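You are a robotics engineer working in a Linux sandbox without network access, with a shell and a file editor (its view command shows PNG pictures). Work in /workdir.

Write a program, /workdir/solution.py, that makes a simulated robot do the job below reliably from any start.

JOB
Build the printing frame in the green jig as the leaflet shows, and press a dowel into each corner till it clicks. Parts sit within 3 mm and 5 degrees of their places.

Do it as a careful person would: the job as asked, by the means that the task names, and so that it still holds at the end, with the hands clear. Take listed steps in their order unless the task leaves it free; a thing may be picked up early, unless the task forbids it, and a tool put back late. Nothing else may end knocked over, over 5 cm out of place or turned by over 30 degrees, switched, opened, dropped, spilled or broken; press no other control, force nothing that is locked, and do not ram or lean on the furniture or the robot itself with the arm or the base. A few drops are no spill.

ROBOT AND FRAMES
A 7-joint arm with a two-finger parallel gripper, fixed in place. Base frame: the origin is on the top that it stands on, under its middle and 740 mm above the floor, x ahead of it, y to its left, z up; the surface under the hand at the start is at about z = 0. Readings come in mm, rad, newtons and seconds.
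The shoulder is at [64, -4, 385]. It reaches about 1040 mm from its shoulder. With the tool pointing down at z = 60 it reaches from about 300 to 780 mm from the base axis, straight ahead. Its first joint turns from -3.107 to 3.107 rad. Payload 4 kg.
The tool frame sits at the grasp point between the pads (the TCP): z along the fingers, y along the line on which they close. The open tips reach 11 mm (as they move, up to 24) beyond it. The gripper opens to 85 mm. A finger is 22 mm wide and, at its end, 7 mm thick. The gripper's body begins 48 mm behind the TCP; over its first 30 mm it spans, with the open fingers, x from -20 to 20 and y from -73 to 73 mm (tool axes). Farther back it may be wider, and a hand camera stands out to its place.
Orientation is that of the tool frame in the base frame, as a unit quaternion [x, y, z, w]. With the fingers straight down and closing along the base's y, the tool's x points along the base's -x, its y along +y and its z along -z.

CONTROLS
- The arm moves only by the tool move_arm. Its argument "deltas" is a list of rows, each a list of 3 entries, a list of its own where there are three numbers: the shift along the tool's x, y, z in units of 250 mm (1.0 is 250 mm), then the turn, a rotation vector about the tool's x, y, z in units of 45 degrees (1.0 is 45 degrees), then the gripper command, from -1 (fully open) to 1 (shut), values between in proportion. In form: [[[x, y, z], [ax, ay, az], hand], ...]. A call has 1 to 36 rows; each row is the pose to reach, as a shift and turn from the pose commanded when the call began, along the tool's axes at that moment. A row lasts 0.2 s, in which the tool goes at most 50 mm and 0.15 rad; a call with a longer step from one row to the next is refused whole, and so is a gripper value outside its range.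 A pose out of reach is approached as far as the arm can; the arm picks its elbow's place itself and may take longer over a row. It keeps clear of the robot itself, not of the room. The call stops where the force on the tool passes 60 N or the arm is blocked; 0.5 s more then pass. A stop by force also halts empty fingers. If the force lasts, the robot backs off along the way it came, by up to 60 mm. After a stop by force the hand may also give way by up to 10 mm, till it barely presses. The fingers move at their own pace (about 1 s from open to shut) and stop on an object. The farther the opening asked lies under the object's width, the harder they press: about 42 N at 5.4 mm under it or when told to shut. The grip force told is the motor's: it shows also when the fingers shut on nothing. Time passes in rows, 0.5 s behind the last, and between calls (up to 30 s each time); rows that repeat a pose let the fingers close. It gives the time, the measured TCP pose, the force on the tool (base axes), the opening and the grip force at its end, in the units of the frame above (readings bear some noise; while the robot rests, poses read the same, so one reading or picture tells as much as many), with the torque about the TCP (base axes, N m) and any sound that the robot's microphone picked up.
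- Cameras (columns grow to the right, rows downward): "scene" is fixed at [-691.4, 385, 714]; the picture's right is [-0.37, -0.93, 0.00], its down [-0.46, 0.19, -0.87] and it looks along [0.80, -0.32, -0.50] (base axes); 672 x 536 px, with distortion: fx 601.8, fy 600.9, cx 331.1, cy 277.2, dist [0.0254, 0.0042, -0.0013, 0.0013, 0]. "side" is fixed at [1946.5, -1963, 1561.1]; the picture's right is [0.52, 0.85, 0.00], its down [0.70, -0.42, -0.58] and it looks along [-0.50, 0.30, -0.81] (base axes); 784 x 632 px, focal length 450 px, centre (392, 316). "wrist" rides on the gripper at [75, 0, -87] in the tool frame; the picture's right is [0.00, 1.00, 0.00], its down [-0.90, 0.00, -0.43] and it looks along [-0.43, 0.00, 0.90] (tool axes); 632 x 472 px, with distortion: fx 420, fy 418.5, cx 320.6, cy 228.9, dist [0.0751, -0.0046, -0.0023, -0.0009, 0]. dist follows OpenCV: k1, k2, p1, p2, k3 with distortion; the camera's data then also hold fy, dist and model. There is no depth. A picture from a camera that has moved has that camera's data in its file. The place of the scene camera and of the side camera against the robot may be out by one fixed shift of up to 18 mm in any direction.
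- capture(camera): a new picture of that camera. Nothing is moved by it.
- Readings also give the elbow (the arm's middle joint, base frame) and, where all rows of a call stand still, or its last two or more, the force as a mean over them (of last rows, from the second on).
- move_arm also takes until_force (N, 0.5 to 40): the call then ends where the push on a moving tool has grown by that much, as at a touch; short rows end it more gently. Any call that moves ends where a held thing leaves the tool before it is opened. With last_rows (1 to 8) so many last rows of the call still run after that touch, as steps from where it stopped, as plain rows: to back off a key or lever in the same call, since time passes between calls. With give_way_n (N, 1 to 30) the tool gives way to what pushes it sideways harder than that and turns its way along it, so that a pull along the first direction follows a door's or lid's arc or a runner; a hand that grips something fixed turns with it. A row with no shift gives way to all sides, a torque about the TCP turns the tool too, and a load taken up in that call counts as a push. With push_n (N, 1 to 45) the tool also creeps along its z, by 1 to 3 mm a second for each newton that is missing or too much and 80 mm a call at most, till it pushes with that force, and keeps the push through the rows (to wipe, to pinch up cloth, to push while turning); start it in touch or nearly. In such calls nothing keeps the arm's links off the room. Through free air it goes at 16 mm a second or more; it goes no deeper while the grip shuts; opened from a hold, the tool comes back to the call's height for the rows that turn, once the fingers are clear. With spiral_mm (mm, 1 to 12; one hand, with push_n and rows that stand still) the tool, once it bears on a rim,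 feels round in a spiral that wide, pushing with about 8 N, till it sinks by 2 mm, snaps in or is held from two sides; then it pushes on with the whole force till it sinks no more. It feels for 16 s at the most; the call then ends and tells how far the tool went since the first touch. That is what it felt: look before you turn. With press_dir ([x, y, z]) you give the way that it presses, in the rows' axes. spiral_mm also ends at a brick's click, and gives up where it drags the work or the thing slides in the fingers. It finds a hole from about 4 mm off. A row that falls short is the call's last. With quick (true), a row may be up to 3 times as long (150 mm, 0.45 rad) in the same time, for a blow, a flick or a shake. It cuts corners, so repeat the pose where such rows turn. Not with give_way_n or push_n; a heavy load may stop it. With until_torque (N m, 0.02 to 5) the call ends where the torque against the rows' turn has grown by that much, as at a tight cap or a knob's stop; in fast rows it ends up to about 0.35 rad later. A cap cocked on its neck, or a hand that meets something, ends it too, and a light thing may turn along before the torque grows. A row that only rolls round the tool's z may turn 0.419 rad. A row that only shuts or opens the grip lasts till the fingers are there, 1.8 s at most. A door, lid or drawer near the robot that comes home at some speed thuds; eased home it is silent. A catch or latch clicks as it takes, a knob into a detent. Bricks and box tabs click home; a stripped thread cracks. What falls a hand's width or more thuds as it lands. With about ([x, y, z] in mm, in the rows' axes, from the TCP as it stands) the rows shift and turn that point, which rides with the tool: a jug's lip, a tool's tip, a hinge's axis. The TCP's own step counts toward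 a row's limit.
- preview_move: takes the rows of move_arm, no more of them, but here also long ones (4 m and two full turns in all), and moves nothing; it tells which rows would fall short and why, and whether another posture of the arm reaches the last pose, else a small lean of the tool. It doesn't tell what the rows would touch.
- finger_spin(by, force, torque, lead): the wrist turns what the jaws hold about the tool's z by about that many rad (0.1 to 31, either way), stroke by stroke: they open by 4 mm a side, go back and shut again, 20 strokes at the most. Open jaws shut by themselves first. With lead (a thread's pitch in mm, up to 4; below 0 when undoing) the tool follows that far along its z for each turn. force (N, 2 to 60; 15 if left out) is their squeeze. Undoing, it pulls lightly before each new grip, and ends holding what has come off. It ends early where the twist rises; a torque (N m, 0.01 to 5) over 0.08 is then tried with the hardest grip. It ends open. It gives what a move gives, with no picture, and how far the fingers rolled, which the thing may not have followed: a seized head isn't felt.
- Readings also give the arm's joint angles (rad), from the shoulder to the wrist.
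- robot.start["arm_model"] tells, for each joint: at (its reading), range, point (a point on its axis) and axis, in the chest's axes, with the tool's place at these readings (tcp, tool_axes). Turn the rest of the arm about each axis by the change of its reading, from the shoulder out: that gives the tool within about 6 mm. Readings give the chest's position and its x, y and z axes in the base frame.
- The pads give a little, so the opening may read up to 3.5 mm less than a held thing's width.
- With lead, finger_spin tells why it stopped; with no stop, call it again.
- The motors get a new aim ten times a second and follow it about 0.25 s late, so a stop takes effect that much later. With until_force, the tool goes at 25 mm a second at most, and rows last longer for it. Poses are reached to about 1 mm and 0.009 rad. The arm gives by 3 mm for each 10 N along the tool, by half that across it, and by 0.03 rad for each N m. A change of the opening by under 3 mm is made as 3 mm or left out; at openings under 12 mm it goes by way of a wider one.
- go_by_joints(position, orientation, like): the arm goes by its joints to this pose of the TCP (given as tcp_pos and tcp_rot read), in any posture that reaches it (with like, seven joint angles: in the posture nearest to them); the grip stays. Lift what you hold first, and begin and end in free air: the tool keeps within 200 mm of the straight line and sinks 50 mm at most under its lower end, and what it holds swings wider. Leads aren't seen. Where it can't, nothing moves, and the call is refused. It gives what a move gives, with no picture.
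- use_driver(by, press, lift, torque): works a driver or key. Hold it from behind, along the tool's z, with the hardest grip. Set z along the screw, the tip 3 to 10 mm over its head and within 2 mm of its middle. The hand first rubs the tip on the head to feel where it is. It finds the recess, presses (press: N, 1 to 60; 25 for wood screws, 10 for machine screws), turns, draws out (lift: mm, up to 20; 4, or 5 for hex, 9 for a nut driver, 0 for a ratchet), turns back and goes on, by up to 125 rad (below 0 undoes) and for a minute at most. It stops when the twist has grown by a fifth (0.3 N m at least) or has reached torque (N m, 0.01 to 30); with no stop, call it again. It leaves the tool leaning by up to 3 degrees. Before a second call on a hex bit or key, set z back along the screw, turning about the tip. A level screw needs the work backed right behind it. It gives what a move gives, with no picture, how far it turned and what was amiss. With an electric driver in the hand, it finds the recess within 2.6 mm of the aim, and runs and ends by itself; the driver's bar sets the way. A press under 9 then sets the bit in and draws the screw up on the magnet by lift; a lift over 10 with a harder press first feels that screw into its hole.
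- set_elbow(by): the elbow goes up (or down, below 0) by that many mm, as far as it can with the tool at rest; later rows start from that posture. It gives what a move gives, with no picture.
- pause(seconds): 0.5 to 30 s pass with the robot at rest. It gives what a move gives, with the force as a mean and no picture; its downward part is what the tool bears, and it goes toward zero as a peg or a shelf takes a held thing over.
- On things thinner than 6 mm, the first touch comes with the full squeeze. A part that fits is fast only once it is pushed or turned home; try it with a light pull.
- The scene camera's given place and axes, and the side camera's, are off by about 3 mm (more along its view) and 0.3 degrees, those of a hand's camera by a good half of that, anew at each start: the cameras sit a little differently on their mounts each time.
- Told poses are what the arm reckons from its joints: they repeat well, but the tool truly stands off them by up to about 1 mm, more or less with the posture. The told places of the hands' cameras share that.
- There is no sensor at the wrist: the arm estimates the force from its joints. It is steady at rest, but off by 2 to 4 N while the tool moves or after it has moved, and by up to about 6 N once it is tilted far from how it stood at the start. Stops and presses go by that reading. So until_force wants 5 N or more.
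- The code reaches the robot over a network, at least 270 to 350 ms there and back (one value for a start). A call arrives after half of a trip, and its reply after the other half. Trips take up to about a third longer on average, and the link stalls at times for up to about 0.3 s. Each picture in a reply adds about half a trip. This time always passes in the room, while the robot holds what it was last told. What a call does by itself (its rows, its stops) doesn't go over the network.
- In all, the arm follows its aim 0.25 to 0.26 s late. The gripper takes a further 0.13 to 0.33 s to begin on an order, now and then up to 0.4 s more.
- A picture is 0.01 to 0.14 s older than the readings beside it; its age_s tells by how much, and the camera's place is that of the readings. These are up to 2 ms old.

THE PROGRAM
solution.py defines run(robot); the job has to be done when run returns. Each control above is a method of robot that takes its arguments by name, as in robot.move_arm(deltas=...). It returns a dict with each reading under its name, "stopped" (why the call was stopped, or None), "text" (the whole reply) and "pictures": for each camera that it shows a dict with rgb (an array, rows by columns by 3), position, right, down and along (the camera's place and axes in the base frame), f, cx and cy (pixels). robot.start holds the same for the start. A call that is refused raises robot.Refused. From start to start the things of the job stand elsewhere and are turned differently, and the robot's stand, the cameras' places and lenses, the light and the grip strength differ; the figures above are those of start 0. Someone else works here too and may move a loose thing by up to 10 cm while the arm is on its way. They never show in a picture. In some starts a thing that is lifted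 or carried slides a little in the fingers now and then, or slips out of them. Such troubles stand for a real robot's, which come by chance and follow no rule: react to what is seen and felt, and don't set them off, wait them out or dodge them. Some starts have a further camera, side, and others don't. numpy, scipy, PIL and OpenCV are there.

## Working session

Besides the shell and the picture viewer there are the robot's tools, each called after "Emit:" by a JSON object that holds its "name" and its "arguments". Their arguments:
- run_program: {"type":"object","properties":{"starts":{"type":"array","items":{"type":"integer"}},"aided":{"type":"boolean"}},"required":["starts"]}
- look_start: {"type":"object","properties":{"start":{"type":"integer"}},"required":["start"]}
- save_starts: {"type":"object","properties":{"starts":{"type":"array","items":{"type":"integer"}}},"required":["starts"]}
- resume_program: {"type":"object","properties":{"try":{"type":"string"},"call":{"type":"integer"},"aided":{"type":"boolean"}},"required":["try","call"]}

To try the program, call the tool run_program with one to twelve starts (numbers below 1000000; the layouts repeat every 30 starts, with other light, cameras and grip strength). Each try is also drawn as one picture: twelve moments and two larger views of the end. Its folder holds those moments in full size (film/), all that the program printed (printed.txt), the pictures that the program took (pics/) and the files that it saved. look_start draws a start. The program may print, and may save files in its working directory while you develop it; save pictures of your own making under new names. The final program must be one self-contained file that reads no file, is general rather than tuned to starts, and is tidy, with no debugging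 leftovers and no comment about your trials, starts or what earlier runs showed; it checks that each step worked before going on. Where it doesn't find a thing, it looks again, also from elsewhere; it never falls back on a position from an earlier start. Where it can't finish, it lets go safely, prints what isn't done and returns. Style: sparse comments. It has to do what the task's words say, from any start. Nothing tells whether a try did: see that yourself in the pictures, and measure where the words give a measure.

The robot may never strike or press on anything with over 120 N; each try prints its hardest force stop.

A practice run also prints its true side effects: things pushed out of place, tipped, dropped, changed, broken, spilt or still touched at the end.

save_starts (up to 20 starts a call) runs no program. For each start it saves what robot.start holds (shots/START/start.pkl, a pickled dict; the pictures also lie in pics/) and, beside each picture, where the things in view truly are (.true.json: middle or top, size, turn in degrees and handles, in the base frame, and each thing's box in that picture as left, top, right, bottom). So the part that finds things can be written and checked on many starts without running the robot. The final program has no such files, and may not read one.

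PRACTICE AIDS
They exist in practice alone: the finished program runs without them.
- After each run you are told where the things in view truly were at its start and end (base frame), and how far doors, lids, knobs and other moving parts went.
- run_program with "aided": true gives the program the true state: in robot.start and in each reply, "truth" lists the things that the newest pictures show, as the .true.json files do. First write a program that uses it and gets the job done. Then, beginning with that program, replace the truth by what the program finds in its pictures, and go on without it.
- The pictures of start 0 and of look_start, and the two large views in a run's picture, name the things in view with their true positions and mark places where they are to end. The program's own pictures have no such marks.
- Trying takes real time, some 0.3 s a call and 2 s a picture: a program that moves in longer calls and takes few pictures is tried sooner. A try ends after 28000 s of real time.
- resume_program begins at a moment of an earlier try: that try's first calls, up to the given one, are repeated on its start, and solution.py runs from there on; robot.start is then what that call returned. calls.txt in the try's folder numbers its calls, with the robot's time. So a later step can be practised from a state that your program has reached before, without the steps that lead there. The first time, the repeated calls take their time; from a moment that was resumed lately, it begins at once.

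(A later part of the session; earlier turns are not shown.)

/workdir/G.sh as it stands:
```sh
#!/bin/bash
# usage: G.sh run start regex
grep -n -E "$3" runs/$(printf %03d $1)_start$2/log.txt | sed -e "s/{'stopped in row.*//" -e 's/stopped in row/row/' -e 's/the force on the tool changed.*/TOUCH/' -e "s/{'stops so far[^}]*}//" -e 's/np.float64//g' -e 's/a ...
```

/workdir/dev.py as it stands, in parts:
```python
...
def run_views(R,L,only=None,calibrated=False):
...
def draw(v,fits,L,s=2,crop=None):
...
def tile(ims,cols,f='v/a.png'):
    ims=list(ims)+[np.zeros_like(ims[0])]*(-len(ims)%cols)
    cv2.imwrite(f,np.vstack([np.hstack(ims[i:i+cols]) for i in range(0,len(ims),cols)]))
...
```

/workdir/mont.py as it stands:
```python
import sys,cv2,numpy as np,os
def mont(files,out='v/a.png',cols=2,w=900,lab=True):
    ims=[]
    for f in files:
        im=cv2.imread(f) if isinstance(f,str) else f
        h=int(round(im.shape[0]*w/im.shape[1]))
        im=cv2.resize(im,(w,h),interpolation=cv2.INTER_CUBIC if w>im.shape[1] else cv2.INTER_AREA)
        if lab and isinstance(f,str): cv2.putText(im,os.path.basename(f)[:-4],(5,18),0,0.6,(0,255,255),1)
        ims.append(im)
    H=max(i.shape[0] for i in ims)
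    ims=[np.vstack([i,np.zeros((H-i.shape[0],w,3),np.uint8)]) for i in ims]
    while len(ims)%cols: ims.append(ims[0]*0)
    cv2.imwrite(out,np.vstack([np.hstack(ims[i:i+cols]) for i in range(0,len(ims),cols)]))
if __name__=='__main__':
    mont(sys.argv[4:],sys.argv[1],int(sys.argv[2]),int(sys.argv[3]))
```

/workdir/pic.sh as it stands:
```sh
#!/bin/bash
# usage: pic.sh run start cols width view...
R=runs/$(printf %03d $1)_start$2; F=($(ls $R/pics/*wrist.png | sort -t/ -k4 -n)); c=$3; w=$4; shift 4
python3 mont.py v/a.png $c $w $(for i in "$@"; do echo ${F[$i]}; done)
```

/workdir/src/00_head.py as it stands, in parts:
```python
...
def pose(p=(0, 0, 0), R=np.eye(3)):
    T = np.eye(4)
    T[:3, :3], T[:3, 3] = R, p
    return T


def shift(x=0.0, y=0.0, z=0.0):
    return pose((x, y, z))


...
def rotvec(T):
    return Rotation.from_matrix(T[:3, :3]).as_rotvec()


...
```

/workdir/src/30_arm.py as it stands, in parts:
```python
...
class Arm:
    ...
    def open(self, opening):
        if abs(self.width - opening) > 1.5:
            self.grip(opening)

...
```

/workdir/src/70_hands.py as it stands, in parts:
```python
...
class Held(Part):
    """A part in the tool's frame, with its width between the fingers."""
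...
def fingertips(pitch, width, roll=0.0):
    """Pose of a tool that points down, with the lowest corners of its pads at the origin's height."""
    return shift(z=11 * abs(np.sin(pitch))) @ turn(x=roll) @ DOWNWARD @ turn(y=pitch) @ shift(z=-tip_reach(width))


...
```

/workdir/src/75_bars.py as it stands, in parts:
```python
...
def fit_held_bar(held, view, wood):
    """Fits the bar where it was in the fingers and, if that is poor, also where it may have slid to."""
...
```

```bash
cd /workdir; cat src/80_dowels.py; cat main_dev.py lib.py dev.py ed.py
```

```text
# ---------------------------------------------------------------- dowels

DOWEL_WIDTH = 2 * DOWEL_RADIUS
LENGTHWISE = turn(y=-np.pi / 2)
PRESS_LIMIT = 52.0

# Where to try for a hole, ahead of the tool and beside it; the camera judges the first less well.
PECKS = [(0, 0), (-1.8, 0), (1.8, 0), (-0.9, 1.6), (0.9, -1.6), (0.9, 1.6), (-0.9, -1.6), (-3.6, 0), (3.6, 0),
         (-2.7, 1.6), (2.7, -1.6), (2.7, 1.6), (-2.7, -1.6), (-5.4, 0), (5.4, 0)]


def setting_grips(dowel):
    """Grips that leave one end free for the hole; in the fingers, the dowel's z points away from that end."""
    grips = []
    if stands(dowel.T):
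        for yaw, pitch, opening in grid(turns(360, 22.5), np.array([0, -15, 15, -30, 30, -45, 45]) * DEG, [26, 19]):
            tool = shift(z=3 - 4 * abs(np.sin(pitch))) @ fingertips(pitch, DOWEL_WIDTH)
            grips.append(Grip(abs(pitch) + (opening < 20), turn(z=yaw) @ tool, opening, Held(DOWEL, tool, DOWEL_WIDTH)))
        return grips
    for pitch, corner, opening, flip in grid(np.array([45, 50, 40, 35]) * DEG, [-9.5, -11.5], [26, 19], [0, np.pi]):
        tool = shift(corner + 11 * np.cos(pitch), 0, -DOWEL_RADIUS) @ fingertips(pitch, DOWEL_WIDTH)
        cost = 6 * abs(pitch - 45 * DEG) + 0.4 * (corner < -10) + (opening < 20)
        held = Held(DOWEL, LENGTHWISE @ turn(z=np.pi) @ tool, DOWEL_WIDTH)
        grips.append(Grip(cost, LENGTHWISE @ turn(z=flip) @ tool, opening, held))
    return grips


def shifting_grips(dowel):
    return setting_grips(dowel) if stands(dowel.T) else lying_grips()


@lru_cache(maxsize=1)
def lying_grips():
    """Grips that only serve to move a lying dowel: by its sides, or by its ends where it lies against something."""
    grips = []
    for ends, pitch, offset, lift in grid([0, 1], np.array([0, -15, 15, -30, 30]) * DEG, np.arange(-20, 21, 4), [0, 2.5]):
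        width = DOWEL_LENGTH if ends else DOWEL_WIDTH
        tool = turn(z=ends * np.pi / 2) @ shift(offset, 0, lift - DOWEL_RADIUS) @ fingertips(pitch, width)
        touched = 2.8 * circle(12)[:, [2, 0, 1]] if ends else span(-15, 15, 1.5)[:, None] * (1, 0, 0) - UP
        x, _, z = apply(inv(tool), touched).T
        cover = np.mean((np.abs(x) < 11) & (z < tip_reach(width)))
        if cover > 0.3:
            cost = 1.5 * abs(pitch) + 0.02 * abs(offset) + 4 * (1 - cover) + 0.3 * lift + 1.2 * ends
            held = Held(DOWEL, LENGTHWISE @ tool, width)
            for play, flip, skew in grid([15, 8], [0, np.pi], np.array([0, -10, 10, -20, 20][:3 if ends else 5]) * DEG):
                opening = width + play + (DOWEL_WIDTH if ends else 22) * abs(np.sin(skew))
                grips.append(Grip(cost + (play < 10) + 6 * abs(skew), LENGTHWISE @ turn(z=flip + skew) @ tool, opening, held))
    return grips


def free_length(held):
    """How far the dowel stands out beyond the pads."""
    corners = grid([-11, 11], [0], [tip_reach(DOWEL_WIDTH)])
    return apply(inv(held.T), corners)[:, 2].min() + DOWEL_LENGTH / 2


def set_depth(held):
    return min(free_length(held) - 1.5, 10.5)


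class Dowels(Bars):
    """Sets the dowels and presses them home."""

    def __init__(self, robot):
        super().__init__(robot)
        self.home = set()

    def inspect(self, expected=()):
        view = super().inspect(expected)
        for slot in slots_for(DOWEL):
            if slot in self.laid and slot not in self.home:
                self.note_standing(slot)
        return view

    def note_standing(self, slot):
        self.laid[slot] = Part(DOWEL, inv(self.jig.T) @ pose(self.hole(slot) + 5 * UP))

    def hole(self, slot, view=None):
        """The middle of a corner's hole at the top of the frame, as last seen or as the view shows it (else None)."""
        bar = next(bar for bar in slots_for(SHORT) if bar.at[0] == slot.at[0])
        T = self.in_jig(bar).T
        if view:
            boxes = self.screens() + self.boxes(but=[bar, slot]) + self.carried(view)
            fit = refind(SHORT, T, [view], (1.5, 1.5, 0.4, 0.1, 0.1, 0.3), boxes, 0.65)
            log("sight hole", fit.share, fit.count, (inv(T) @ fit.T)[:3, 3], np.degrees(rotvec(inv(T) @ fit.T)))
            if fit.share < 0.5:
                return None
            T = fit.T
        holes = apply(T, [(s * SHORT.hole_at, 0, BAR_HEIGHT / 2) for s in (-1, 1)])
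        return np.r_[holes[norm(holes - self.in_jig(slot).at).argmin(), :2], FRAME_TOP]

    def hole_goals(self, slot, held):
        centre = self.hole(slot) + (DOWEL_LENGTH / 2 - set_depth(held)) * UP
        return [pose(centre) @ turn(z=yaw) for yaw in turns(360, 22.5)]

    def regrip_places(self):
        """Spare places from which a dowel can well be taken by one end."""
        boxes, rated = self.boxes(), []
        for T in self.spare_places(DOWEL):
            grips = [grip for grip in setting_grips(Part(DOWEL, T)) if grip.cost < 0.1]
            legs = [self.leg(T @ grip.tool, (grip.opening, None), (DOWEL_WIDTH, grip.held), boxes) for grip in grips]
            if any(legs):
                rated.append((min(leg.cost.min() for leg in legs if leg), T))
            if len(rated) >= 8:
                break
        return [T for _, T in sorted(rated, key=lambda place: place[0])]

    def take_dowel(self, dowel, choice, choose):
        def refit(views):
            others = [box for other in self.loose_dowels() if other is not dowel for box in other.boxes]
            return fit_dowel(dowel.T, views, self.screens() + others, self.boxes(but=self.loose_dowels()), 3.5)

        grip, leg = self.approach(dowel, choice, choose, refit, 45)
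        growth = (tip_reach(grip.held.width) - tip_reach(grip.opening)) * -leg.T[2, 2]
        self.arm.path(leg.way_in[:2])
        touched = self.arm.touch(leg.way_in[2], 8) or self.arm.touch(raised(leg.T, 4), 8)
        touched = touched or (not stands(dowel.T) and self.arm.touch(raised(leg.T, -4 - growth), 6, 1.5))
        log("touch at", touched, self.arm.T[:3, 3] - leg.T[:3, 3], growth)
        if touched and self.arm.T[2, 3] + growth - leg.T[2, 3] > 2.8:
            raise Trouble("the fingers met something beside the dowel")
        if not touched or growth > 0.8:
            self.arm.line(raised(self.arm.aim, growth) if touched else leg.T, 3)
        self.close_on(dowel, grip)
        self.arm.path(leg.way_out[1:], 12)
        self.check_hold()

    def draw_out(self, dowel):
        """Draws a dowel that leaves no room for a grip into the open, with the shut fingers on its back."""
        boxes, hand, options = self.boxes(but=[dowel]), hand_spheres(0, fine=True), []
        for yaw, side, length in grid(turns(360, 15), [0, -3, 3, -6, 6], [30, 60, 100, 140]):
            ahead = turn(z=yaw)[:3, 0]
            T = pose(dowel.at + DOWEL_RADIUS * UP) @ turn(z=yaw) @ shift(y=side) @ fingertips(0, 0)
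            end = dowel.at + length * ahead
            room = min(clearance(np.r_[end[:2], max(end[2], 9), 0][None], boxes, -np.inf), 30)
            cost = abs(side) / 6 + length / 100 - room / 8 - 3 * abs(ahead @ dowel.T[:3, 2])
            options.append((cost, T, pose(length * ahead)))
        for _, T, way in sorted(options, key=lambda option: option[0]):
            if least_gap(hand, [T, way @ T], boxes, 6) < 1:
                continue
            for tool in (T, T @ turn(z=np.pi)):
                leg, last = (self.leg(P, (0, None), (0, None), boxes) for P in (tool, way @ tool))
                if leg and last:
                    self.arm.open(0)
                    self.enter([leg])
                    self.arm.path(leg.way_in[1:-1], 15)
                    if self.arm.touch(raised(tool, -3), 6, 2):
                        self.arm.line(way @ raised(self.arm.aim, -2), 5, until_force=15)
                    self.arm.path([raised(self.arm.aim, 30)])
                    return self.scan(around((dowel.at + way[:3, 3] / 2), 130))
        raise Trouble("no grip reaches a dowel")

    def gauge_dowel(self, view):
        """Measures how the dowel sits in the fingers."""
        self.check_hold()
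        held = self.arm.held
        T = view.tool @ held.T
        fit = Fit(DOWEL, T, [view], (0.15, 0.5, 1.5, 1, 0.6, 0.01), (), (2.5, 1.5, 1, 0.8))
        if fit.share < 0.7:
            slid = [Fit(DOWEL, T @ shift(z=along), [view], (3, 0.5, 3, 1, 8, 0.01), (), (3, 2, 1.5, 1, 0.8))
                    for along in (0, -4, 4, -8, 8)]
            fit = max([fit] + slid, key=lambda f: f.share - 0.1 * (f is not fit))
        log("gauge dowel", fit.share, fit.count, (inv(T) @ fit.T)[:3, 3], np.degrees(rotvec(inv(T) @ fit.T)))
        if fit.share > 0.6:
            held.T = inv(view.tool) @ fit.T

    def set_dowel(self, slot):
        """Stands the held dowel in a corner's hole."""
        held = self.arm.held
        for _ in range(3):
            legs = self.legs_for(held, self.hole_goals(slot, held)) if set_depth(held) > 6 else []
            if not legs:
                break
            leg, planned = self.enter(legs), held.T
            view = self.snap()
            self.gauge_dowel(view)
            hole = self.hole(slot, view)
            if hole is None:
                self.inspect()
                continue
            if norm(rotvec(inv(planned) @ held.T)) > 5 * DEG or norm((held.T - planned)[:3, 3]) > 3:
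                continue
            depth = set_depth(held)
            goal = pose(hole + (DOWEL_LENGTH / 2 - depth) * UP, (leg.T @ planned)[:3, :3]) @ inv(held.T)
            log("aim change", goal[:3, 3] - leg.T[:3, 3], depth)
            self.arm.path([goal @ inv(leg.T) @ T for T in leg.way_in[1:-1]], 15)
            if self.find_hole(goal, depth):
                self.match_holes(slot)
                self.let_go(leg)
                self.note_standing(slot)
                return
            self.arm.path(leg.way_in[-2::-1], 15)
            break
        raise Trouble("the dowel did not go into its hole")

    def find_hole(self, goal, depth):
        """Dabs the dowel down lightly at and round the goal till it sinks in. It is lifted between, so as to drag nothing."""
        beside = goal[:3, 1]
        ahead = np.cross(UP, beside)
        for a, b in PECKS:
            T = pose(a * ahead + b * beside) @ goal
            above, dab = raised(T, depth + 4), raised(T, depth - 4.5)
            way = [raised(self.arm.aim, above[2, 3] - self.arm.aim[2, 3]), above]
            self.arm.rows(trace([self.arm.aim] + way, 6)[1:] + between(above, dab, 1.8) + [dab])
            self.check_hold()
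            log("peck", a, b, self.arm.T[:3, 3] - dab[:3, 3], self.arm.force)
            if self.arm.T[2, 3] - dab[2, 3] < 1.9:
                self.arm.touch(T, 9, 2)
                log("left", self.arm.T[:3, 3] - T[:3, 3], self.arm.force)
                return True
        return False

    def match_holes(self, slot):
        """Draws the short bar along by the dowel in the fingers, till its hole lies over that of the long bar."""
        bar = next(bar for bar in slots_for(LONG) if bar.at[1] == slot.at[1])
        holes, upper = apply(self.in_jig(bar).T, [(s * LONG.hole_at, 0, 0) for s in (-1, 1)]), self.hole(slot)
        way = (holes[norm(holes - upper).argmin()] - upper) * (1, 1, 0)
        log("match", way)
        if norm(way) > 1.2:
            self.arm.line(pose(way) @ self.arm.aim, 1)

    def centre_dowel(self, slot):
        """Takes a dowel that stands on the rim of the lower hole by its head, and feels for that hole."""
        self.inspect()
        upper, boxes, legs = self.hole(slot), self.boxes(but=[slot]), []
        for yaw, pitch in grid(turns(360, 30), np.array([0, -15, 15, -30, 30]) * DEG):
            T = pose(upper + 8 * UP) @ turn(z=yaw) @ fingertips(pitch, DOWEL_WIDTH)
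            legs.append(self.leg(T, (26, None), (26, None), boxes, 70))
        self.arm.open(26)
        leg = self.enter([leg for leg in legs if leg])
        seen = self.hole(slot, self.snap())
        if seen is None:
            raise Trouble("the corner is not to be seen")
        way = [pose(seen - upper) @ T for T in leg.way_in]
        self.arm.path(way[:-1], 15)
        if self.arm.touch(way[-1], 8):
            raise Trouble("the fingers met something beside the dowel")
        self.arm.grip(0)
        if abs(self.arm.width - DOWEL_WIDTH) < 3:
            self.match_holes(slot)
            level = self.arm.aim
            for radius in (1.5, 2.5, 3.5):
                self.arm.wiggle(raised(level, -3.5), radius)
                log("centre", radius, self.arm.T[:3, 3] - level[:3, 3], self.arm.force)
                if self.arm.T[2, 3] < level[2, 3] - 2:
                    break
        self.arm.grip(26)
        self.arm.path(way[-2::-1], 15)
        self.inspect()

    def press_legs(self, slot):
        """Legs that bring the shut fingers, as upright as may be, to the top of a dowel that is home."""
        top, boxes, legs = self.hole(slot) + (DOWEL_TOP - FRAME_TOP) * UP, self.boxes(but=[slot]), []
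        for tilt in np.array([0, 8, 16, 24, 30]) * DEG:
            for yaw, side in grid(turns(360, 30), [-1, 1] if tilt else [0]):
                T = pose(top) @ turn(z=yaw) @ DOWNWARD @ turn(y=side * tilt) @ shift(z=-tip_reach(0))
                leg = self.leg(T, (0, None), (0, None), boxes, 70)
                if leg:
                    leg.cost += 5 * tilt
                    legs.append(leg)
            if min((leg.cost.min() for leg in legs), default=9) < 5 * tilt + 1.5:
                break
        return legs

    def dowel_stands(self, slot, hole, view):
        """Whether the view shows a dowel standing in a corner's hole."""
        boxes = self.screens() + self.boxes(but=[slot])
        fits = [fit_dowel(shift(*hole[:2], slot.at[2] + above), [view], boxes, []) for above in (0, 6, 10)]
        log("sight dowel", [(round(fit.share, 2), fit.T[:3, 3] - hole) for fit in fits])
        return max(fit.share for fit in fits) > 0.4

    def press_dowel(self, slot):
        """Presses a standing dowel with the shut fingers till it clicks."""
        for _ in range(3):
            if self.try_press(slot):
                self.home.add(slot)
                self.laid[slot] = slot
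                return
            self.centre_dowel(slot)
        raise Trouble("the dowel did not click")

    def try_press(self, slot):
        legs = self.press_legs(slot)
        if not legs:
            raise Trouble("the dowel cannot be reached from above")
        self.arm.open(0)
        leg = self.enter(legs)
        view = self.snap()
        hole = self.hole(slot, view)
        if hole is None or not self.dowel_stands(slot, hole, view):
            view = self.inspect()
            if not self.dowel_stands(slot, self.hole(slot), view):
                del self.laid[slot]
            raise Trouble("the dowel does not stand where it was set")
        home = pose(hole - self.hole(slot)) @ leg.T
        self.arm.path([raised(home, 22)], 15)
        self.arm.clicked, done = False, False
        if self.arm.touch(raised(home, -5), 6, 3):
            log("press touch", hole - self.hole(slot), self.arm.T[:3, 3] - home[:3, 3], self.arm.force)
            above = self.push(home[2, 3])
            done = self.arm.clicked or abs(above + 1) < 2
            log("pushed", self.arm.clicked, above, self.arm.force)
        self.arm.line(raised(self.arm.T, 8), 8)
        self.arm.path([raised(home, 22)] + leg.way_out[2:])
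        return done

    def push(self, home):
        """Bears down ever harder, giving way sideways, till it clicks. Gives the tool's height over home.

        A dowel that stays high stands on the rim of the lower hole, and is not forced.
        """
        start, rest = self.arm.T[:3, 3], self.arm.force
        for step in (6, 4, 3, 3) + (2,) * 10:
            aside = (0.2 * (self.arm.force - rest) + 0.4 * (start - self.arm.T[:3, 3])) * (1, 1, 0)
            moved = self.arm.line(pose(aside - step * UP) @ self.arm.aim, 1.5, dwell=2)
            above = self.arm.T[2, 3] - home
            limit = 16 if self.arm.clicked else PRESS_LIMIT if above < 7 else 28
            if not moved or above < -4 or self.arm.force[2] > limit:
                break
        return above
exec(open('/workdir/lib.py').read())
def run(robot):
    global LOGF
    LOGF=open('log.txt','w'); t=time.time()
    b=Builder(Counted(robot))
    try: b.build()
    except Trouble as why: print('Stopped:',why)
    LOGF.close(); T=[l[8:].strip() for l in open('log.txt') if l.startswith('TROUBLE')]
    print('missing',len(b.missing()),'troubles',T[:6],len(T),'real %d s'%(time.time()-t))
import glob,time,json,os
for _f in sorted(glob.glob('/workdir/src/*.py')):
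    exec(compile(open(_f).read(),_f,'exec'))
np.set_printoptions(precision=2,suppress=True,linewidth=200)
LOGF=None; VIEWS=[]
def log(*a):
    a=['%.2f'%x if isinstance(x,(float,np.floating)) else x for x in a]
    print(*a,flush=True,file=LOGF)
def note_view(v):
    VIEWS.append(dict(opening=float(v.opening),mount=v.camera.mount.tolist(),error=v.camera.error.tolist(),tool=v.tool.tolist()))
    json.dump(VIEWS,open('views.json','w')); log('VIEW',len(VIEWS),v.tool[:3,3],'axis',v.tool[:3,2],'w',v.opening)
def extras(r):
    return {k:v for k,v in r.items() if k not in ('stopped','text','clock','tcp_pos','tcp_rot','wrist_force','moment','width','grasp_force','joint angles','elbow','chest position','chest axes','truth','pictures','mean force',"joints allow a turn about the tool's z of")} or ''

import pickle,types
class Counted:
    def __init__(s,robot,base=0): s._r=robot; s.calls=base; s.start=robot.start; s.Refused=robot.Refused
    def __getattr__(s,k):
        f=getattr(s._r,k)
        def g(**kw):
            s.calls+=1; return f(**kw)
        return g
SHAPES={'long bar':LONG,'short bar':SHORT,'dowel':DOWEL}
def save_state(b,name):
    a=b.arm; pp=lambda p:(p.shape.name,p.T)
    pickle.dump(dict(start=b.robot.start,calls=b.robot.calls,error=b.camera.error,greys=b.camera.greys,leaflet=b.leaflet.T,room=[(x.T,x.half,x.radius) for x in b.planner.room],
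      jig=b.jig.T,rack=b.rack and b.rack.T,laid=[(SLOTS.index(k),v.T) for k,v in b.laid.items()],loose=[pp(p) for p in b.loose],aim=a.aim,opening=a.opening,reply=a.reply,
      held=a.held and (pp(a.held),a.held.width)),open('state_%s.pkl'%name,'wb'))
    log('STATE',name,'call',b.robot.calls)
def load_state(cls,robot,f):
    d=pickle.load(open(f,'rb')); r=Counted(robot,d['calls']); r.start=d['start']; b=cls(r); a=b.arm
    b.camera.error=d['error']; b.camera.greys=d['greys']; b.leaflet=Part(LEAFLET,d['leaflet']); b.planner.room=[Box(*x) for x in d['room']]
    b.jig=Part(JIG,d['jig']); b.rack=None if d['rack'] is None else Part(RACK,d['rack']); b.laid={SLOTS[k]:Part(SLOTS[k].shape,T) for k,T in d['laid']}
    b.loose=[Part(SHAPES[n],T) for n,T in d['loose']]; a.note(d['reply']); a.aim=d['aim']; a.opening=d['opening']
    if d['held']: a.held=Held(SHAPES[d['held'][0][0]],inv(d['held'][0][1]),d['held'][1])
    return b
def resumed(cls,robot,f,calls=None,opening=None):
    now=robot.start; b=load_state(cls,robot,f)
    if calls: b.robot.calls=calls; b.arm.note(now); b.arm.aim=b.arm.T.copy(); b.arm.opening=b.arm.width if opening is None else opening
    return b
def truth(b,name='',cam='scene'):
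    r=b.robot.capture(camera=cam)
    for t in r.get('truth',[]):
        if name in t['name']: log('    TRUE',t['name'],t['centre'],t['yaw'],t['tilt'],t.get('foot_top_z'))
import json,cv2,numpy as np,pickle
def load(f):
    f=f[:-4] if f.endswith('.png') else f
    d=json.load(open(f+'.json'))
    for k in ('position','right','down','along','dist'):
        if k in d: d[k]=np.array(d[k],float)
    d['rgb']=cv2.imread(f+'.png')[:,:,::-1].copy()
    return d
def K(d): return np.array([[d['f'],0,d['cx']],[0,d.get('fy',d['f']),d['cy']],[0,0,1]])
def Rm(d): return np.array([d['right'],d['down'],d['along']])
def proj(d,P):
    P=np.asarray(P,float).reshape(-1,3); c=(P-d['position'])@Rm(d).T
    return cv2.projectPoints(c,np.zeros(3),np.zeros(3),K(d),d.get('dist',np.zeros(5)))[0].reshape(-1,2)
def ray(d,uv):
    n=cv2.undistortPoints(np.array(uv,float).reshape(-1,1,2),K(d),d.get('dist',np.zeros(5))).reshape(-1,2)
    return np.c_[n,np.ones(len(n))]@Rm(d)
def onz(d,uv,z):
    r=ray(d,uv); return d['position']+r*((z-d['position'][2])/r[:,2])[:,None]
def tri(obs):
    A=np.zeros((3,3));b=np.zeros(3)
    for d,uv in obs:
        r=ray(d,uv)[0]; r/=np.linalg.norm(r); M=np.eye(3)-np.outer(r,r); A+=M; b+=M@d['position']
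    p=np.linalg.solve(A,b); return p,[np.round(proj(d,p)[0]-uv,1) for d,uv in obs]
def ortho(d,c,yaw,half,z,s):
    u=np.array([np.cos(yaw),np.sin(yaw),0]);v=np.array([-np.sin(yaw),np.cos(yaw),0])
    X,Y=np.meshgrid(np.arange(-half[0],half[0],1/s),-np.arange(-half[1],half[1],1/s))
    P=np.array([c[0],c[1],z])+X[...,None]*u+Y[...,None]*v
    q=proj(d,P).reshape(X.shape+(2,)).astype(np.float32)
    return cv2.remap(d['rgb'],q[...,0],q[...,1],cv2.INTER_CUBIC)
import glob,os
def run_views(R,L,only=None,calibrated=False):
    info=json.load(open(R+'/views.json')); cam=L['Camera'](np.array(info[0]['mount']))
    F=sorted(glob.glob(R+'/pics/*wrist.png'),key=lambda f:int(os.path.basename(f).split('_')[0])); info=[dict(opening=85)]+info
    V=[]
    for i,(f,d) in enumerate(zip(F,info)):
        if i<6 or only is None or i in only:
            v=L['View'](load(f),cam,d['opening']); v.file=f
        else: v=None
        V.append(v)
    for v in V[:6]: v.note_grey()
    if calibrated: cam.error=np.array(info[-1]['error'])
    return cam,V
def truths(R,s):
    th=json.load(open('/workdir/truth.json'))[str(s)]
    if os.path.exists(R+'/truth.json'):
        for t in json.load(open(R+'/truth.json')):
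            if not any(t['name']==u['name'] and t['centre']==u['centre'] for u in th): th.append(t)
    return th
def draw(v,fits,L,s=2,crop=None):
    im=cv2.resize(np.clip(v.raw*1.25,0,255).astype(np.uint8)[...,::-1],None,fx=s,fy=s,interpolation=cv2.INTER_CUBIC)
    im=np.ascontiguousarray(im); cs=cv2.findContours((cv2.resize(v.free,None,fx=s,fy=s)<.5).astype(np.uint8),0,1)[0]; cv2.drawContours(im,cs,-1,(255,255,0),1)
    allp=[]
    for shape,f in fits:
        for m,P,h in zip(f.matches,f.poses,f.hits):
            if m.view is not v: continue
            for i in m.expected:
                p=(v.project(L['apply'](P,shape.edges[i,0]))+.5)*s-.5; allp.append(p)
                cv2.circle(im,tuple(np.round(p*16).astype(int)),16,(255,80,0) if i in h else (0,0,255),-1,cv2.LINE_AA,4)
    if crop and allp:
        c=np.mean(allp,0); im=cv2.getRectSubPix(im,(crop,crop),tuple(map(float,c)))
    return im
def tile(ims,cols,f='v/a.png'):
    ims=list(ims)+[np.zeros_like(ims[0])]*(-len(ims)%cols)
    cv2.imwrite(f,np.vstack([np.hstack(ims[i:i+cols]) for i in range(0,len(ims),cols)]))
def edge_table(shape,items,L,reach=3,sym=(0,0)):
    """items: (view,T); prints how far the found edge lies outside the model edge, mm"""
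    G={}
    for v,T in items:
        m=L['Match'](v,shape,T,reach,L['STAND']); r=-m.misses(T)
        e=shape.edges[m.index]; k=((v.project(L['apply'](T,e[:,0]+e[:,3]))-v.project(L['apply'](T,e[:,0])))*m.normal).sum(1)
        for (p,t,f,fl,sg),x in zip(e,r/k):
            p=p.copy(); fl=fl.copy()
            for i in (0,1):
                if sym[i] and p[i]<0: p[i]*=-1; fl[i]*=-1
            ax=np.abs(fl).argmax()
            hole=tuple(sg)==tuple(L['PALE']) and any(np.hypot(*(p[:2]-h))<6 for h in getattr(shape,'holes_',[]))
            key=('hole',round(p[2]),'%s%s'%('+-'[int(fl[ax]<0)],'xyz'[ax]),0) if hole else ('edge',round(p[2]),'%s%s'%('+-'[int(fl[ax]<0)],'xyz'[ax]),round(p[ax],1))
            G.setdefault(key,[]).append(x)
    for k in sorted(G): print(k,len(G[k]),np.percentile(G[k],[25,50,75]))
def sub(f,a,b,n=1):
    f='/workdir/src/'+f; s=open(f).read(); assert a in s,(f,a); open(f,'w').write(s.replace(a,b,n))
def cut(f,a,z,b):
    f='/workdir/src/'+f; s=open(f).read(); i=s.index(a); j=s.index(z,i) if z else len(s); open(f,'w').write(s[:i]+b+s[j:])
```

```bash
cd /workdir; ./G.sh 25 54 'gauge|VIEW 1[0-6]|choose|hover fit|TROUBLE|=====' | head -30; ./pic.sh 25 54 2 632 12 13
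```

```text
429:VIEW 10 [644.68 -328.9 271.55] axis [0.26 0.11 -0.96] w 85.30
574:===== long bar [([0. , -86. , 32.9]), ([0. , 86. , 32.9])]
575:choose [302.92 162.67 17.93] ((0.7), (0.0), 28.0, (46.0), ([-56. , 0. , 20.84]), ([-0., 0., -1.]), 1)
576:choose [342.83 110.07 18.18] ((0.7), (0.0), 28.0, (46.0), ([-56. , 0. , 20.84]), ([-0., 0., -1.]), 1)
580:VIEW 11 [387.71 143.1 118.83] axis [-0. 0. -1.] w 46.40
581:hover fit 0.89 1.00 [342.7 113.07 17.71] [-0.13 3. -0.46] [-0.19 0.21 0.04]
582:choose [342.7 113.07 17.71] ((0.7), (0.0), 28.0, (46.0), ([-56. , 0. , 20.84]), ([-0., -0., -1.]), 1)
584:VIEW 12 [387.56 146.68 117.98] axis [-0. 0. -1.] w 46.40
585:hover fit 1.00 1.00 [342.59 113.09 17.84] [-0.11 0.03 0.13] [-0.04 -0.01 -0.01]
591:VIEW 13 [387.05 146.83 118.58] axis [-0. -0. -1.] w 28.10
592:gauge 0.84 38 [0.93 1.94 24.6] [0.65 0.59 15.59] [7.14 3.47 0.3]
593:TROUBLE the long bar cannot be laid in this grip
595:TROUBLE there is no place to put the long bar down
597:TROUBLE there is no place to put the long bar down
599:TROUBLE there is no place to put the long bar down
601:TROUBLE there is no place to put the long bar down
603:TROUBLE there is no place to put the long bar down
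605:TROUBLE there is no place to put the long bar down
607:TROUBLE there is no place to put the long bar down
609:TROUBLE there is no place to put the long bar down
611:TROUBLE there is no place to put the long bar down
613:TROUBLE there is no place to put the long bar down
```

View /workdir/v/a.png

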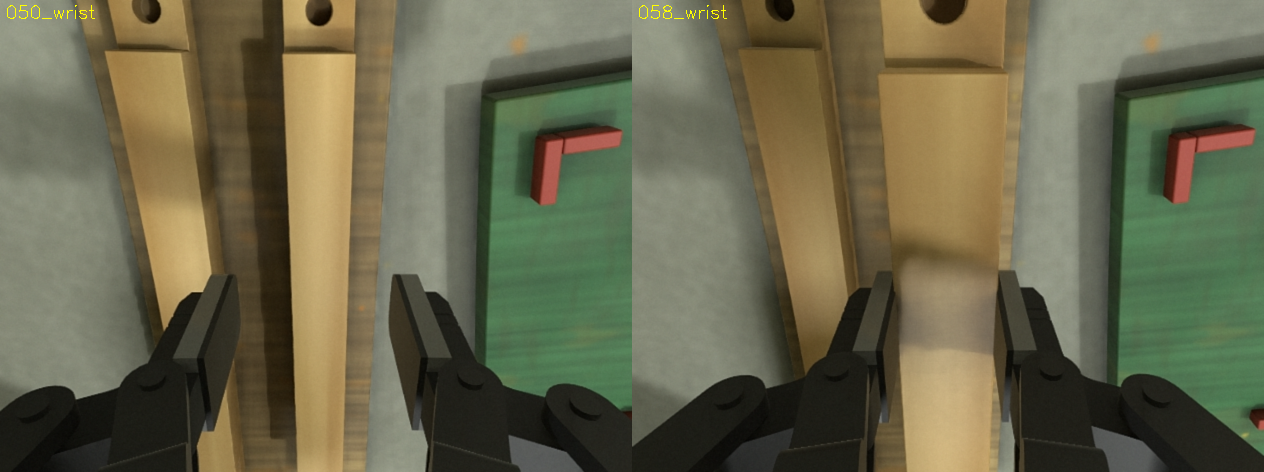

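```bash
cd /workdir; cat > t15.py <<'EOF'
import dev
L={}; exec(open('lib.py').read(),L); globals().update({k:v for k,v in L.items() if not k.startswith('__')})
cam,V=dev.run_views('runs/025_start54',L,only=[13],calibrated=True)
v=V[13]
held=Held(LONG,shift(56,0,BAR_HEIGHT/2-15)@fingertips(0,28),28)
ims=[]
for wood in ([],[Box(pose((300,100,3)),(400,400,3))]):
  for reaches in [(1.8,1.2,.8,.8),(3,1.8,1.2,.8)]:
    f=Fit(LONG,v.tool@held.T,[v],(3,0.7,1.5,1,1.5,0.7),reaches=reaches,alike=wood)
    D=inv(v.tool@held.T)@f.T
    print(f.share,f.count,D[:3,3],np.degrees(rotvec(D)))
    ims.append(dev.draw(v,[(LONG,f)],L,1))
  f=fit_held_bar(held,v,wood); D=inv(v.tool@held.T)@f.T
  print('best',f.share,f.count,D[:3,3],np.degrees(rotvec(D)))
  ims.append(dev.draw(v,[(LONG,f)],L,1))
dev.tile(ims,3)
EOF
python3 t15.py
```

```text
0.7553956834532374 39 [ 1.8  -0.34  4.89] [ 0.03 -2.13  0.34]
0.6241610738255033 33 [ 1.55 -0.19  4.51] [ 0.98 -2.1   0.52]
best 0.893048128342246 58 [ 0.39  1.38 -1.54] [-0.03 -0.38  0.26]
0.7553956834532374 39 [ 1.8  -0.35  4.87] [ 0.04 -2.14  0.34]
0.684931506849315 35 [ 1.54 -0.22  4.56] [ 0.62 -2.    0.5 ]
best 0.9037433155080213 59 [ 0.39  1.37 -1.57] [-0.05 -0.4   0.26]
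```

View /workdir/v/a.png

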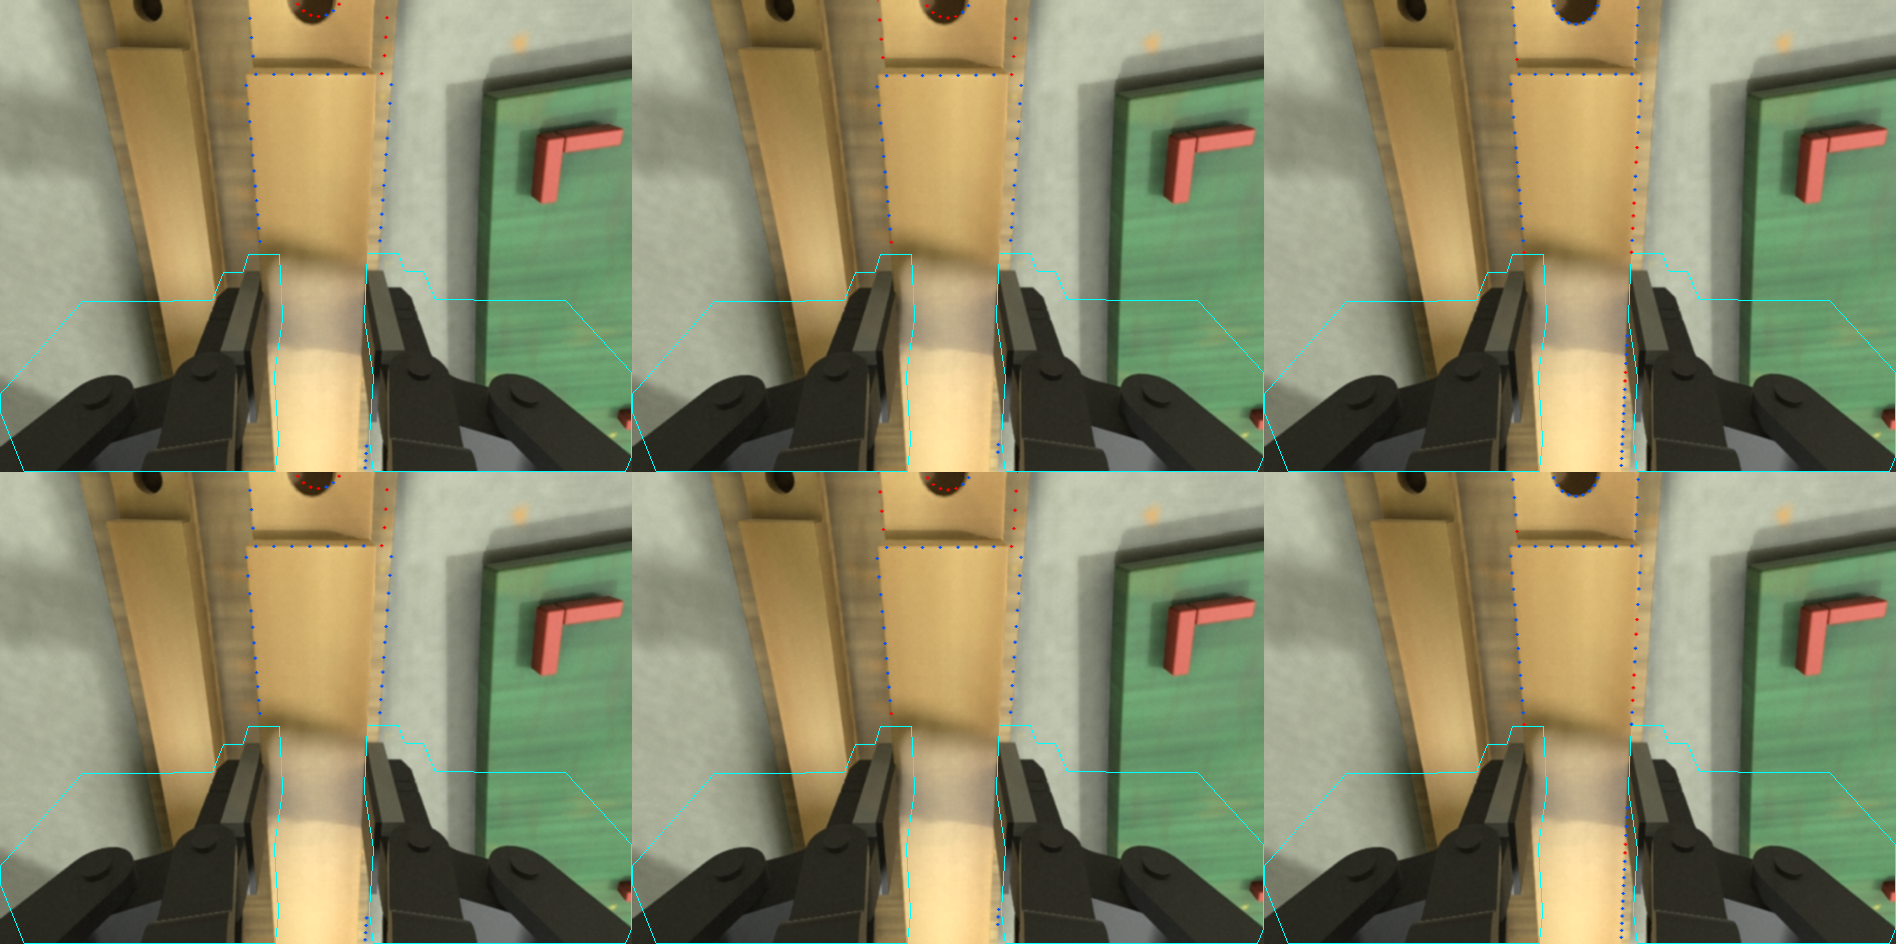

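```bash
cd /workdir; cat > t16.py <<'EOF'
import re,glob,numpy as np
np.set_printoptions(precision=1,suppress=True,linewidth=200)
rows=[]
for f in sorted(glob.glob('runs/02[2-5]_*/log.txt')):
    for i,l in enumerate(open(f)):
        if l.startswith('gauge ') and 'dowel' not in l:
            x=[float(t) for t in re.findall(r'-?\d+\.?\d*(?:e-?\d+)?',l)]
            if len(x)==11: rows.append((f,i,x))
X=np.array([r[2] for r in rows]); print(len(X))
print(np.percentile(np.abs(X),[1,10,50,90,99],axis=0))
for f,i,x in rows:
    if x[0]<.7 or abs(x[5])>3 or abs(x[6])>1.5 or abs(x[7])>3.5 or abs(x[8])>2 or abs(x[9])>2 or abs(x[10])>1.2: print(f[5:-8],i,x[:2],np.array(x[5:]))
EOF
python3 t16.py; grep -h '^camera' runs/025*/log.txt
```

```text
475
[[  0.8  54.7   0.    0.    0.    0.    0.    0.    0.    0.    0. ]
 [  0.9  62.    0.    0.    0.1   0.    0.    0.    0.    0.    0. ]
 [  1.   69.    0.1   0.1   0.8   0.1   0.1   0.3   0.1   0.2   0. ]
 [  1.   90.    0.6   0.5   2.4   0.5   0.2   1.5   0.5   0.7   0.1]
 [  1.  134.3   1.1   1.   17.9   1.1   0.5   4.8   1.2   4.4   0.3]]
022_start0 446 [0.91, 66.0] [ 0.4 -0.1 -3.6 -0.2 -1.8  0.1]
022_start3 541 [0.99, 61.0] [-0.1  0.1  2.  -0.1  4.6 -0. ]
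022_start4 509 [1.01, 72.0] [ 0.2  0.2 -2.4  0.3 -3.3 -0.1]
022_start4 555 [0.88, 79.0] [ 0.1 -0.  -2.9  1.  -4.1  0.1]
024_start36 586 [0.81, 44.0] [ 0.1 -1.2  8.6 -0.8  4.9  0.3]
024_start36 590 [1.06, 68.0] [ 0.1  1.5 -7.7  0.7 -4.1 -0.6]
024_start36 629 [0.87, 75.0] [-1.1  0.  -3.9 -0.6 -0.2 -0.3]
024_start37 735 [0.99, 134.0] [-0.2  0.1  2.1 -0.2  3.  -0.3]
024_start38 454 [1.0, 76.0] [ 0.2 -0.1 -2.8  0.1 -3.1  0.1]
024_start38 501 [1.0, 82.0] [ 0.3  0.1 -3.5 -0.  -4.   0.1]
024_start38 595 [0.95, 84.0] [ 0.3 -0.2 -2.9 -0.3 -4.4 -0. ]
024_start41 1220 [0.92, 75.0] [ 0.2 -0.4 -7.7 -0.3 -6.1 -0. ]
024_start41 1224 [1.0, 94.0] [ 0.3  0.1 -4.1  0.1 -4.   0. ]
024_start41 1227 [1.0, 98.0] [ 0.1 -0.  -3.1 -0.  -2.7  0. ]
024_start41 1266 [0.98, 84.0] [ 0.1 -0.1 -2.4  0.2 -3.8  0.1]
024_start41 1284 [0.99, 68.0] [ 0.  -0.1  4.2 -0.1  7.8  0.1]
024_start43 343 [1.01, 74.0] [ 0.3  0.  -6.4  0.1 -6.1  0.1]
024_start43 588 [0.88, 99.0] [ 0.4 -0.2 -1.5 -0.4 -2.9  0.2]
024_start45 365 [1.02, 74.0] [-0.  -0.1 -2.3 -0.2 -2.8  0. ]
024_start45 456 [0.91, 67.0] [-1.  -0.3  1.7 -0.4  2.3  0.4]
025_start49 432 [0.92, 71.0] [-0.3 -0.1 -4.   0.2 -1.6 -0.1]
025_start54 591 [0.84, 38.0] [ 0.7  0.6 15.6  7.1  3.5  0.3]
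025_start56 662 [1.0, 68.0] [-0.4 -0.3  3.3  0.1  2.5  0.2]
025_start56 667 [0.97, 67.0] [ 0.7  0.3 -2.7 -0.3 -2.2 -0.3]
025_start56 707 [0.74, 62.0] [ 0.8 -0.1 -1.7 -2.4 -2.3 -0.3]
025_start56 712 [0.99, 70.0] [-0.6 -0.3  2.1  0.6  2.5  0.4]
025_start57 575 [0.94, 83.0] [ 0.4 -0.2 -2.4 -0.2 -3.9  0. ]
camera [ 0.88 -0.74 -0.77] [-0.05  0.14  0.1 ]
camera [-0.26 -1.61  0.63] [-0.12  0.02 -0.09]
camera [ 0.63  0.27 -5.79] [ 0.07  0.2  -0.05]
camera [-0.33  0.15  2.68] [-0.06  0.08 -0.06]
camera [ 0.26 -0.3  -1.49] [-0.12  0.17  0.01]
camera [-0.18  0.14 -1.36] [-0.3   0.12  0.12]
camera [ 0.45 -1.38  0.47] [ 0.03  0.19 -0.11]
camera [ 0.57 -1.31 -3.23] [-0.07  0.2   0.22]
camera [ 0.85 -1.25  1.34] [-0.09 -0.02 -0.13]
camera [ 0.92 -0.06 -3.44] [-0.22 -0.06 -0.08]
```

```bash
cd /workdir; ./G.sh 25 53 'TROUBLE|=====|choose|hover fit|refused' | head -60
```

```text
552:===== long bar [([0. , -86. , 32.9]), ([0. , 86. , 32.9])]
553:choose [-309.34 273.48 18.72] ((2.3), (0.5), 28.0, (46.0), ([-54.92, 0. , 34.79]), ([0.25, -0.01, -0.97]), 13)
554:choose [-174.78 287.67 19.29] ((1.4), (0.0), 28.0, (46.0), ([-56. , 0. , 20.84]), ([-0. , -0.01, -1.]), 1)
560:hover fit 0.89 0.94 [-175.04 287.87 18.09] [-0.26 0.21 -1.2] [0.15 -0.08 -0.06]
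597:===== long bar [([0. , 86. , 32.9])]
598:choose [-309.34 273.48 18.72] ((2.4), (0.0), 28.0, (46.0), ([-56. , 0. , 20.84]), ([0.06, 0.07, -1.]), 13)
600:TROUBLE there is no way for the arm
1065:===== long bar [([0. , 86. , 32.9])]
1066:choose [121.89 335.53 17.99] None
1067:choose [-308.76 273.46 18.41] ((3.0), (0.5), 28.0, (46.0), ([-54.63, 0. , 11.5]), ([0.25, -0.01, -0.97]), 23)
1069:TROUBLE there is no way for the arm
1619:===== long bar [([0. , 86. , 32.9])]
1620:choose [121.89 335.53 17.99] None
1621:choose [-309.06 272.2 16.52] ((3.7), (1.4), 28.0, (46.0), ([-47.77, -0. , -5.57]), ([-0.51, 0.25, -0.82]), 19)
1628:hover fit 0.98 1.00 [-308.85 273.33 18.22] [0.21 1.13 1.7] [2.15 -2.21 0.7]
1664:===== short bar [([-136. , 0. , 32.9]), ([136. , 0. , 32.9])]
1665:choose [316.44 697.32 18.14] None
1666:choose [258.91 636.59 18.54] None
1667:choose [24.4 240.27 38.9] None
1668:choose [265.16 738.94 38.91] ((1.7), (0.5), 28.0, (46.0), ([-27.54, 0. , 28.96]), ([0.16, 0.13, -0.98]), 1)
1669:choose [238.79 527.4 35.58] ((0.9), (0.0), 28.0, (46.0), ([-28. , 0. , 20.84]), ([-0.11, -0.06, -0.99]), 1)
1677:hover fit 0.34 0.07 [237.96 527.1 36.51] [-0.83 -0.3 0.93] [-1.95 -1.73 -1.52]
1678:TROUBLE the short bar is not where it was
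1823:===== short bar [([-136. , 0. , 32.9]), ([136. , 0. , 32.9])]
1824:choose [265.16 738.94 38.91] ((1.7), (0.5), 28.0, (46.0), ([-27.54, 0. , 28.96]), ([0.16, 0.13, -0.98]), 1)
1829:hover fit 0.10 0.01 [266. 736.31 39.55] [0.85 -2.63 0.64] [-0.68 -0.11 -0.83]
1830:TROUBLE the short bar is not where it was
2070:===== short bar [([-136. , 0. , 32.9]), ([136. , 0. , 32.9])]
2071:choose [316.21 696.22 18.83] ((2.9), (0.5), 28.0, (46.0), ([-27.54, 0. , 28.96]), ([-0.17, 0.12, -0.98]), 13)
2072:choose [259.44 635.27 21.65] ((1.1), (0.0), 28.0, (46.0), ([-28. , 0. , 20.84]), ([-0.01, -0.04, -1.]), 1)
2077:hover fit 0.97 1.00 [258.3 636.71 18.31] [-1.15 1.45 -3.34] [0.77 0.98 -0.25]
2078:choose [258.3 636.71 18.31] ((1.1), (0.0), 28.0, (46.0), ([-28. , 0. , 20.84]), ([-0.03, -0.02, -1.]), 1)
2081:hover fit 1.00 1.00 [258.36 636.97 18.41] [0.06 0.26 0.1] [1.47 -1.68 -0.01]
2120:===== short bar [([136. , 0. , 32.9])]
2121:choose [316.21 696.22 18.83] ((2.4), (0.5), 28.0, (46.0), ([-27.54, 0. , 28.96]), ([-0.17, 0.12, -0.98]), 5)
2128:hover fit 0.99 1.00 [316.91 696.5 18.05] [0.7 0.28 -0.78] [0.31 0.02 0.03]
2187:===== dowel [([-136. , -86. , 40.5]), ([-136. , 86. , 40.5]), ([136. , -86. , 40.5]), ([136. , 86. , 40.5])]
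2188:choose [181.39 668.79 11.] None
2189:choose [238.45 605.83 11.] None
2190:choose [200.13 544.16 5.] None
2191:choose [273.03 567.06 11.] ((3.0), (1.0), 10.0, (26.0), ([-0.35, -0. , 25.77]), ([-0.57, -0.05, -0.82]), 2)
2197:hover fit 0.91 0.88 [272.67 566.56 11.] [-0.36 -0.49 -0.] [-0. 0.01 -0.22]
2223:===== dowel [([-136. , -86. , 40.5]), ([-136. , 86. , 40.5]), ([136. , -86. , 40.5]), ([136. , 86. , 40.5])]
2251:===== dowel [([-136. , 86. , 40.5]), ([136. , -86. , 40.5]), ([136. , 86. , 40.5])]
2252:choose [181.39 668.79 11.] None
2253:choose [238.45 605.83 11.] None
2254:choose [200.13 544.16 5.] None
2255:choose [181.39 668.79 11.] None
2256:choose [238.45 605.83 11.] None
2257:choose [200.13 544.16 5.] None
2258:choose [181.39 668.79 11.] None
2259:choose [238.45 605.83 11.] None
2260:choose [200.13 544.16 5.] None
2261:choose [181.39 668.79 11.] ((2.7), (1.4), 34.0, (49.0), ([8. , 0. , 18.18]), ([0., -0., -1.]), 2)
2262:choose [238.45 605.83 11.] ((3.7), (2.3), 10.0, (25.0), ([-12. , 0. , 19.41]), ([-0., -0., -1.]), 2)
2263:choose [200.13 544.16 5.] ((2.8), (2.3), 34.0, (50.7364817766693), ([4. , 0. , 18.18]), ([-0., 0., -1.]), 3)
2268:hover fit 0.98 1.00 [200.62 544.29 5.] [0.49 0.13 -0.] [-0. -0. 0.06]
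2298:===== dowel [([-136. , 86. , 40.5]), ([136. , -86. , 40.5]), ([136. , 86. , 40.5])]
2299:choose [23.82 434.95 26.] ((0.9), (0.0), 10.0, (26.0), ([-0.75, -0. , 27.6]), ([-0.58, -0.4 , -0.71]), 1)
2300:choose [181.39 668.79 11.] None
```

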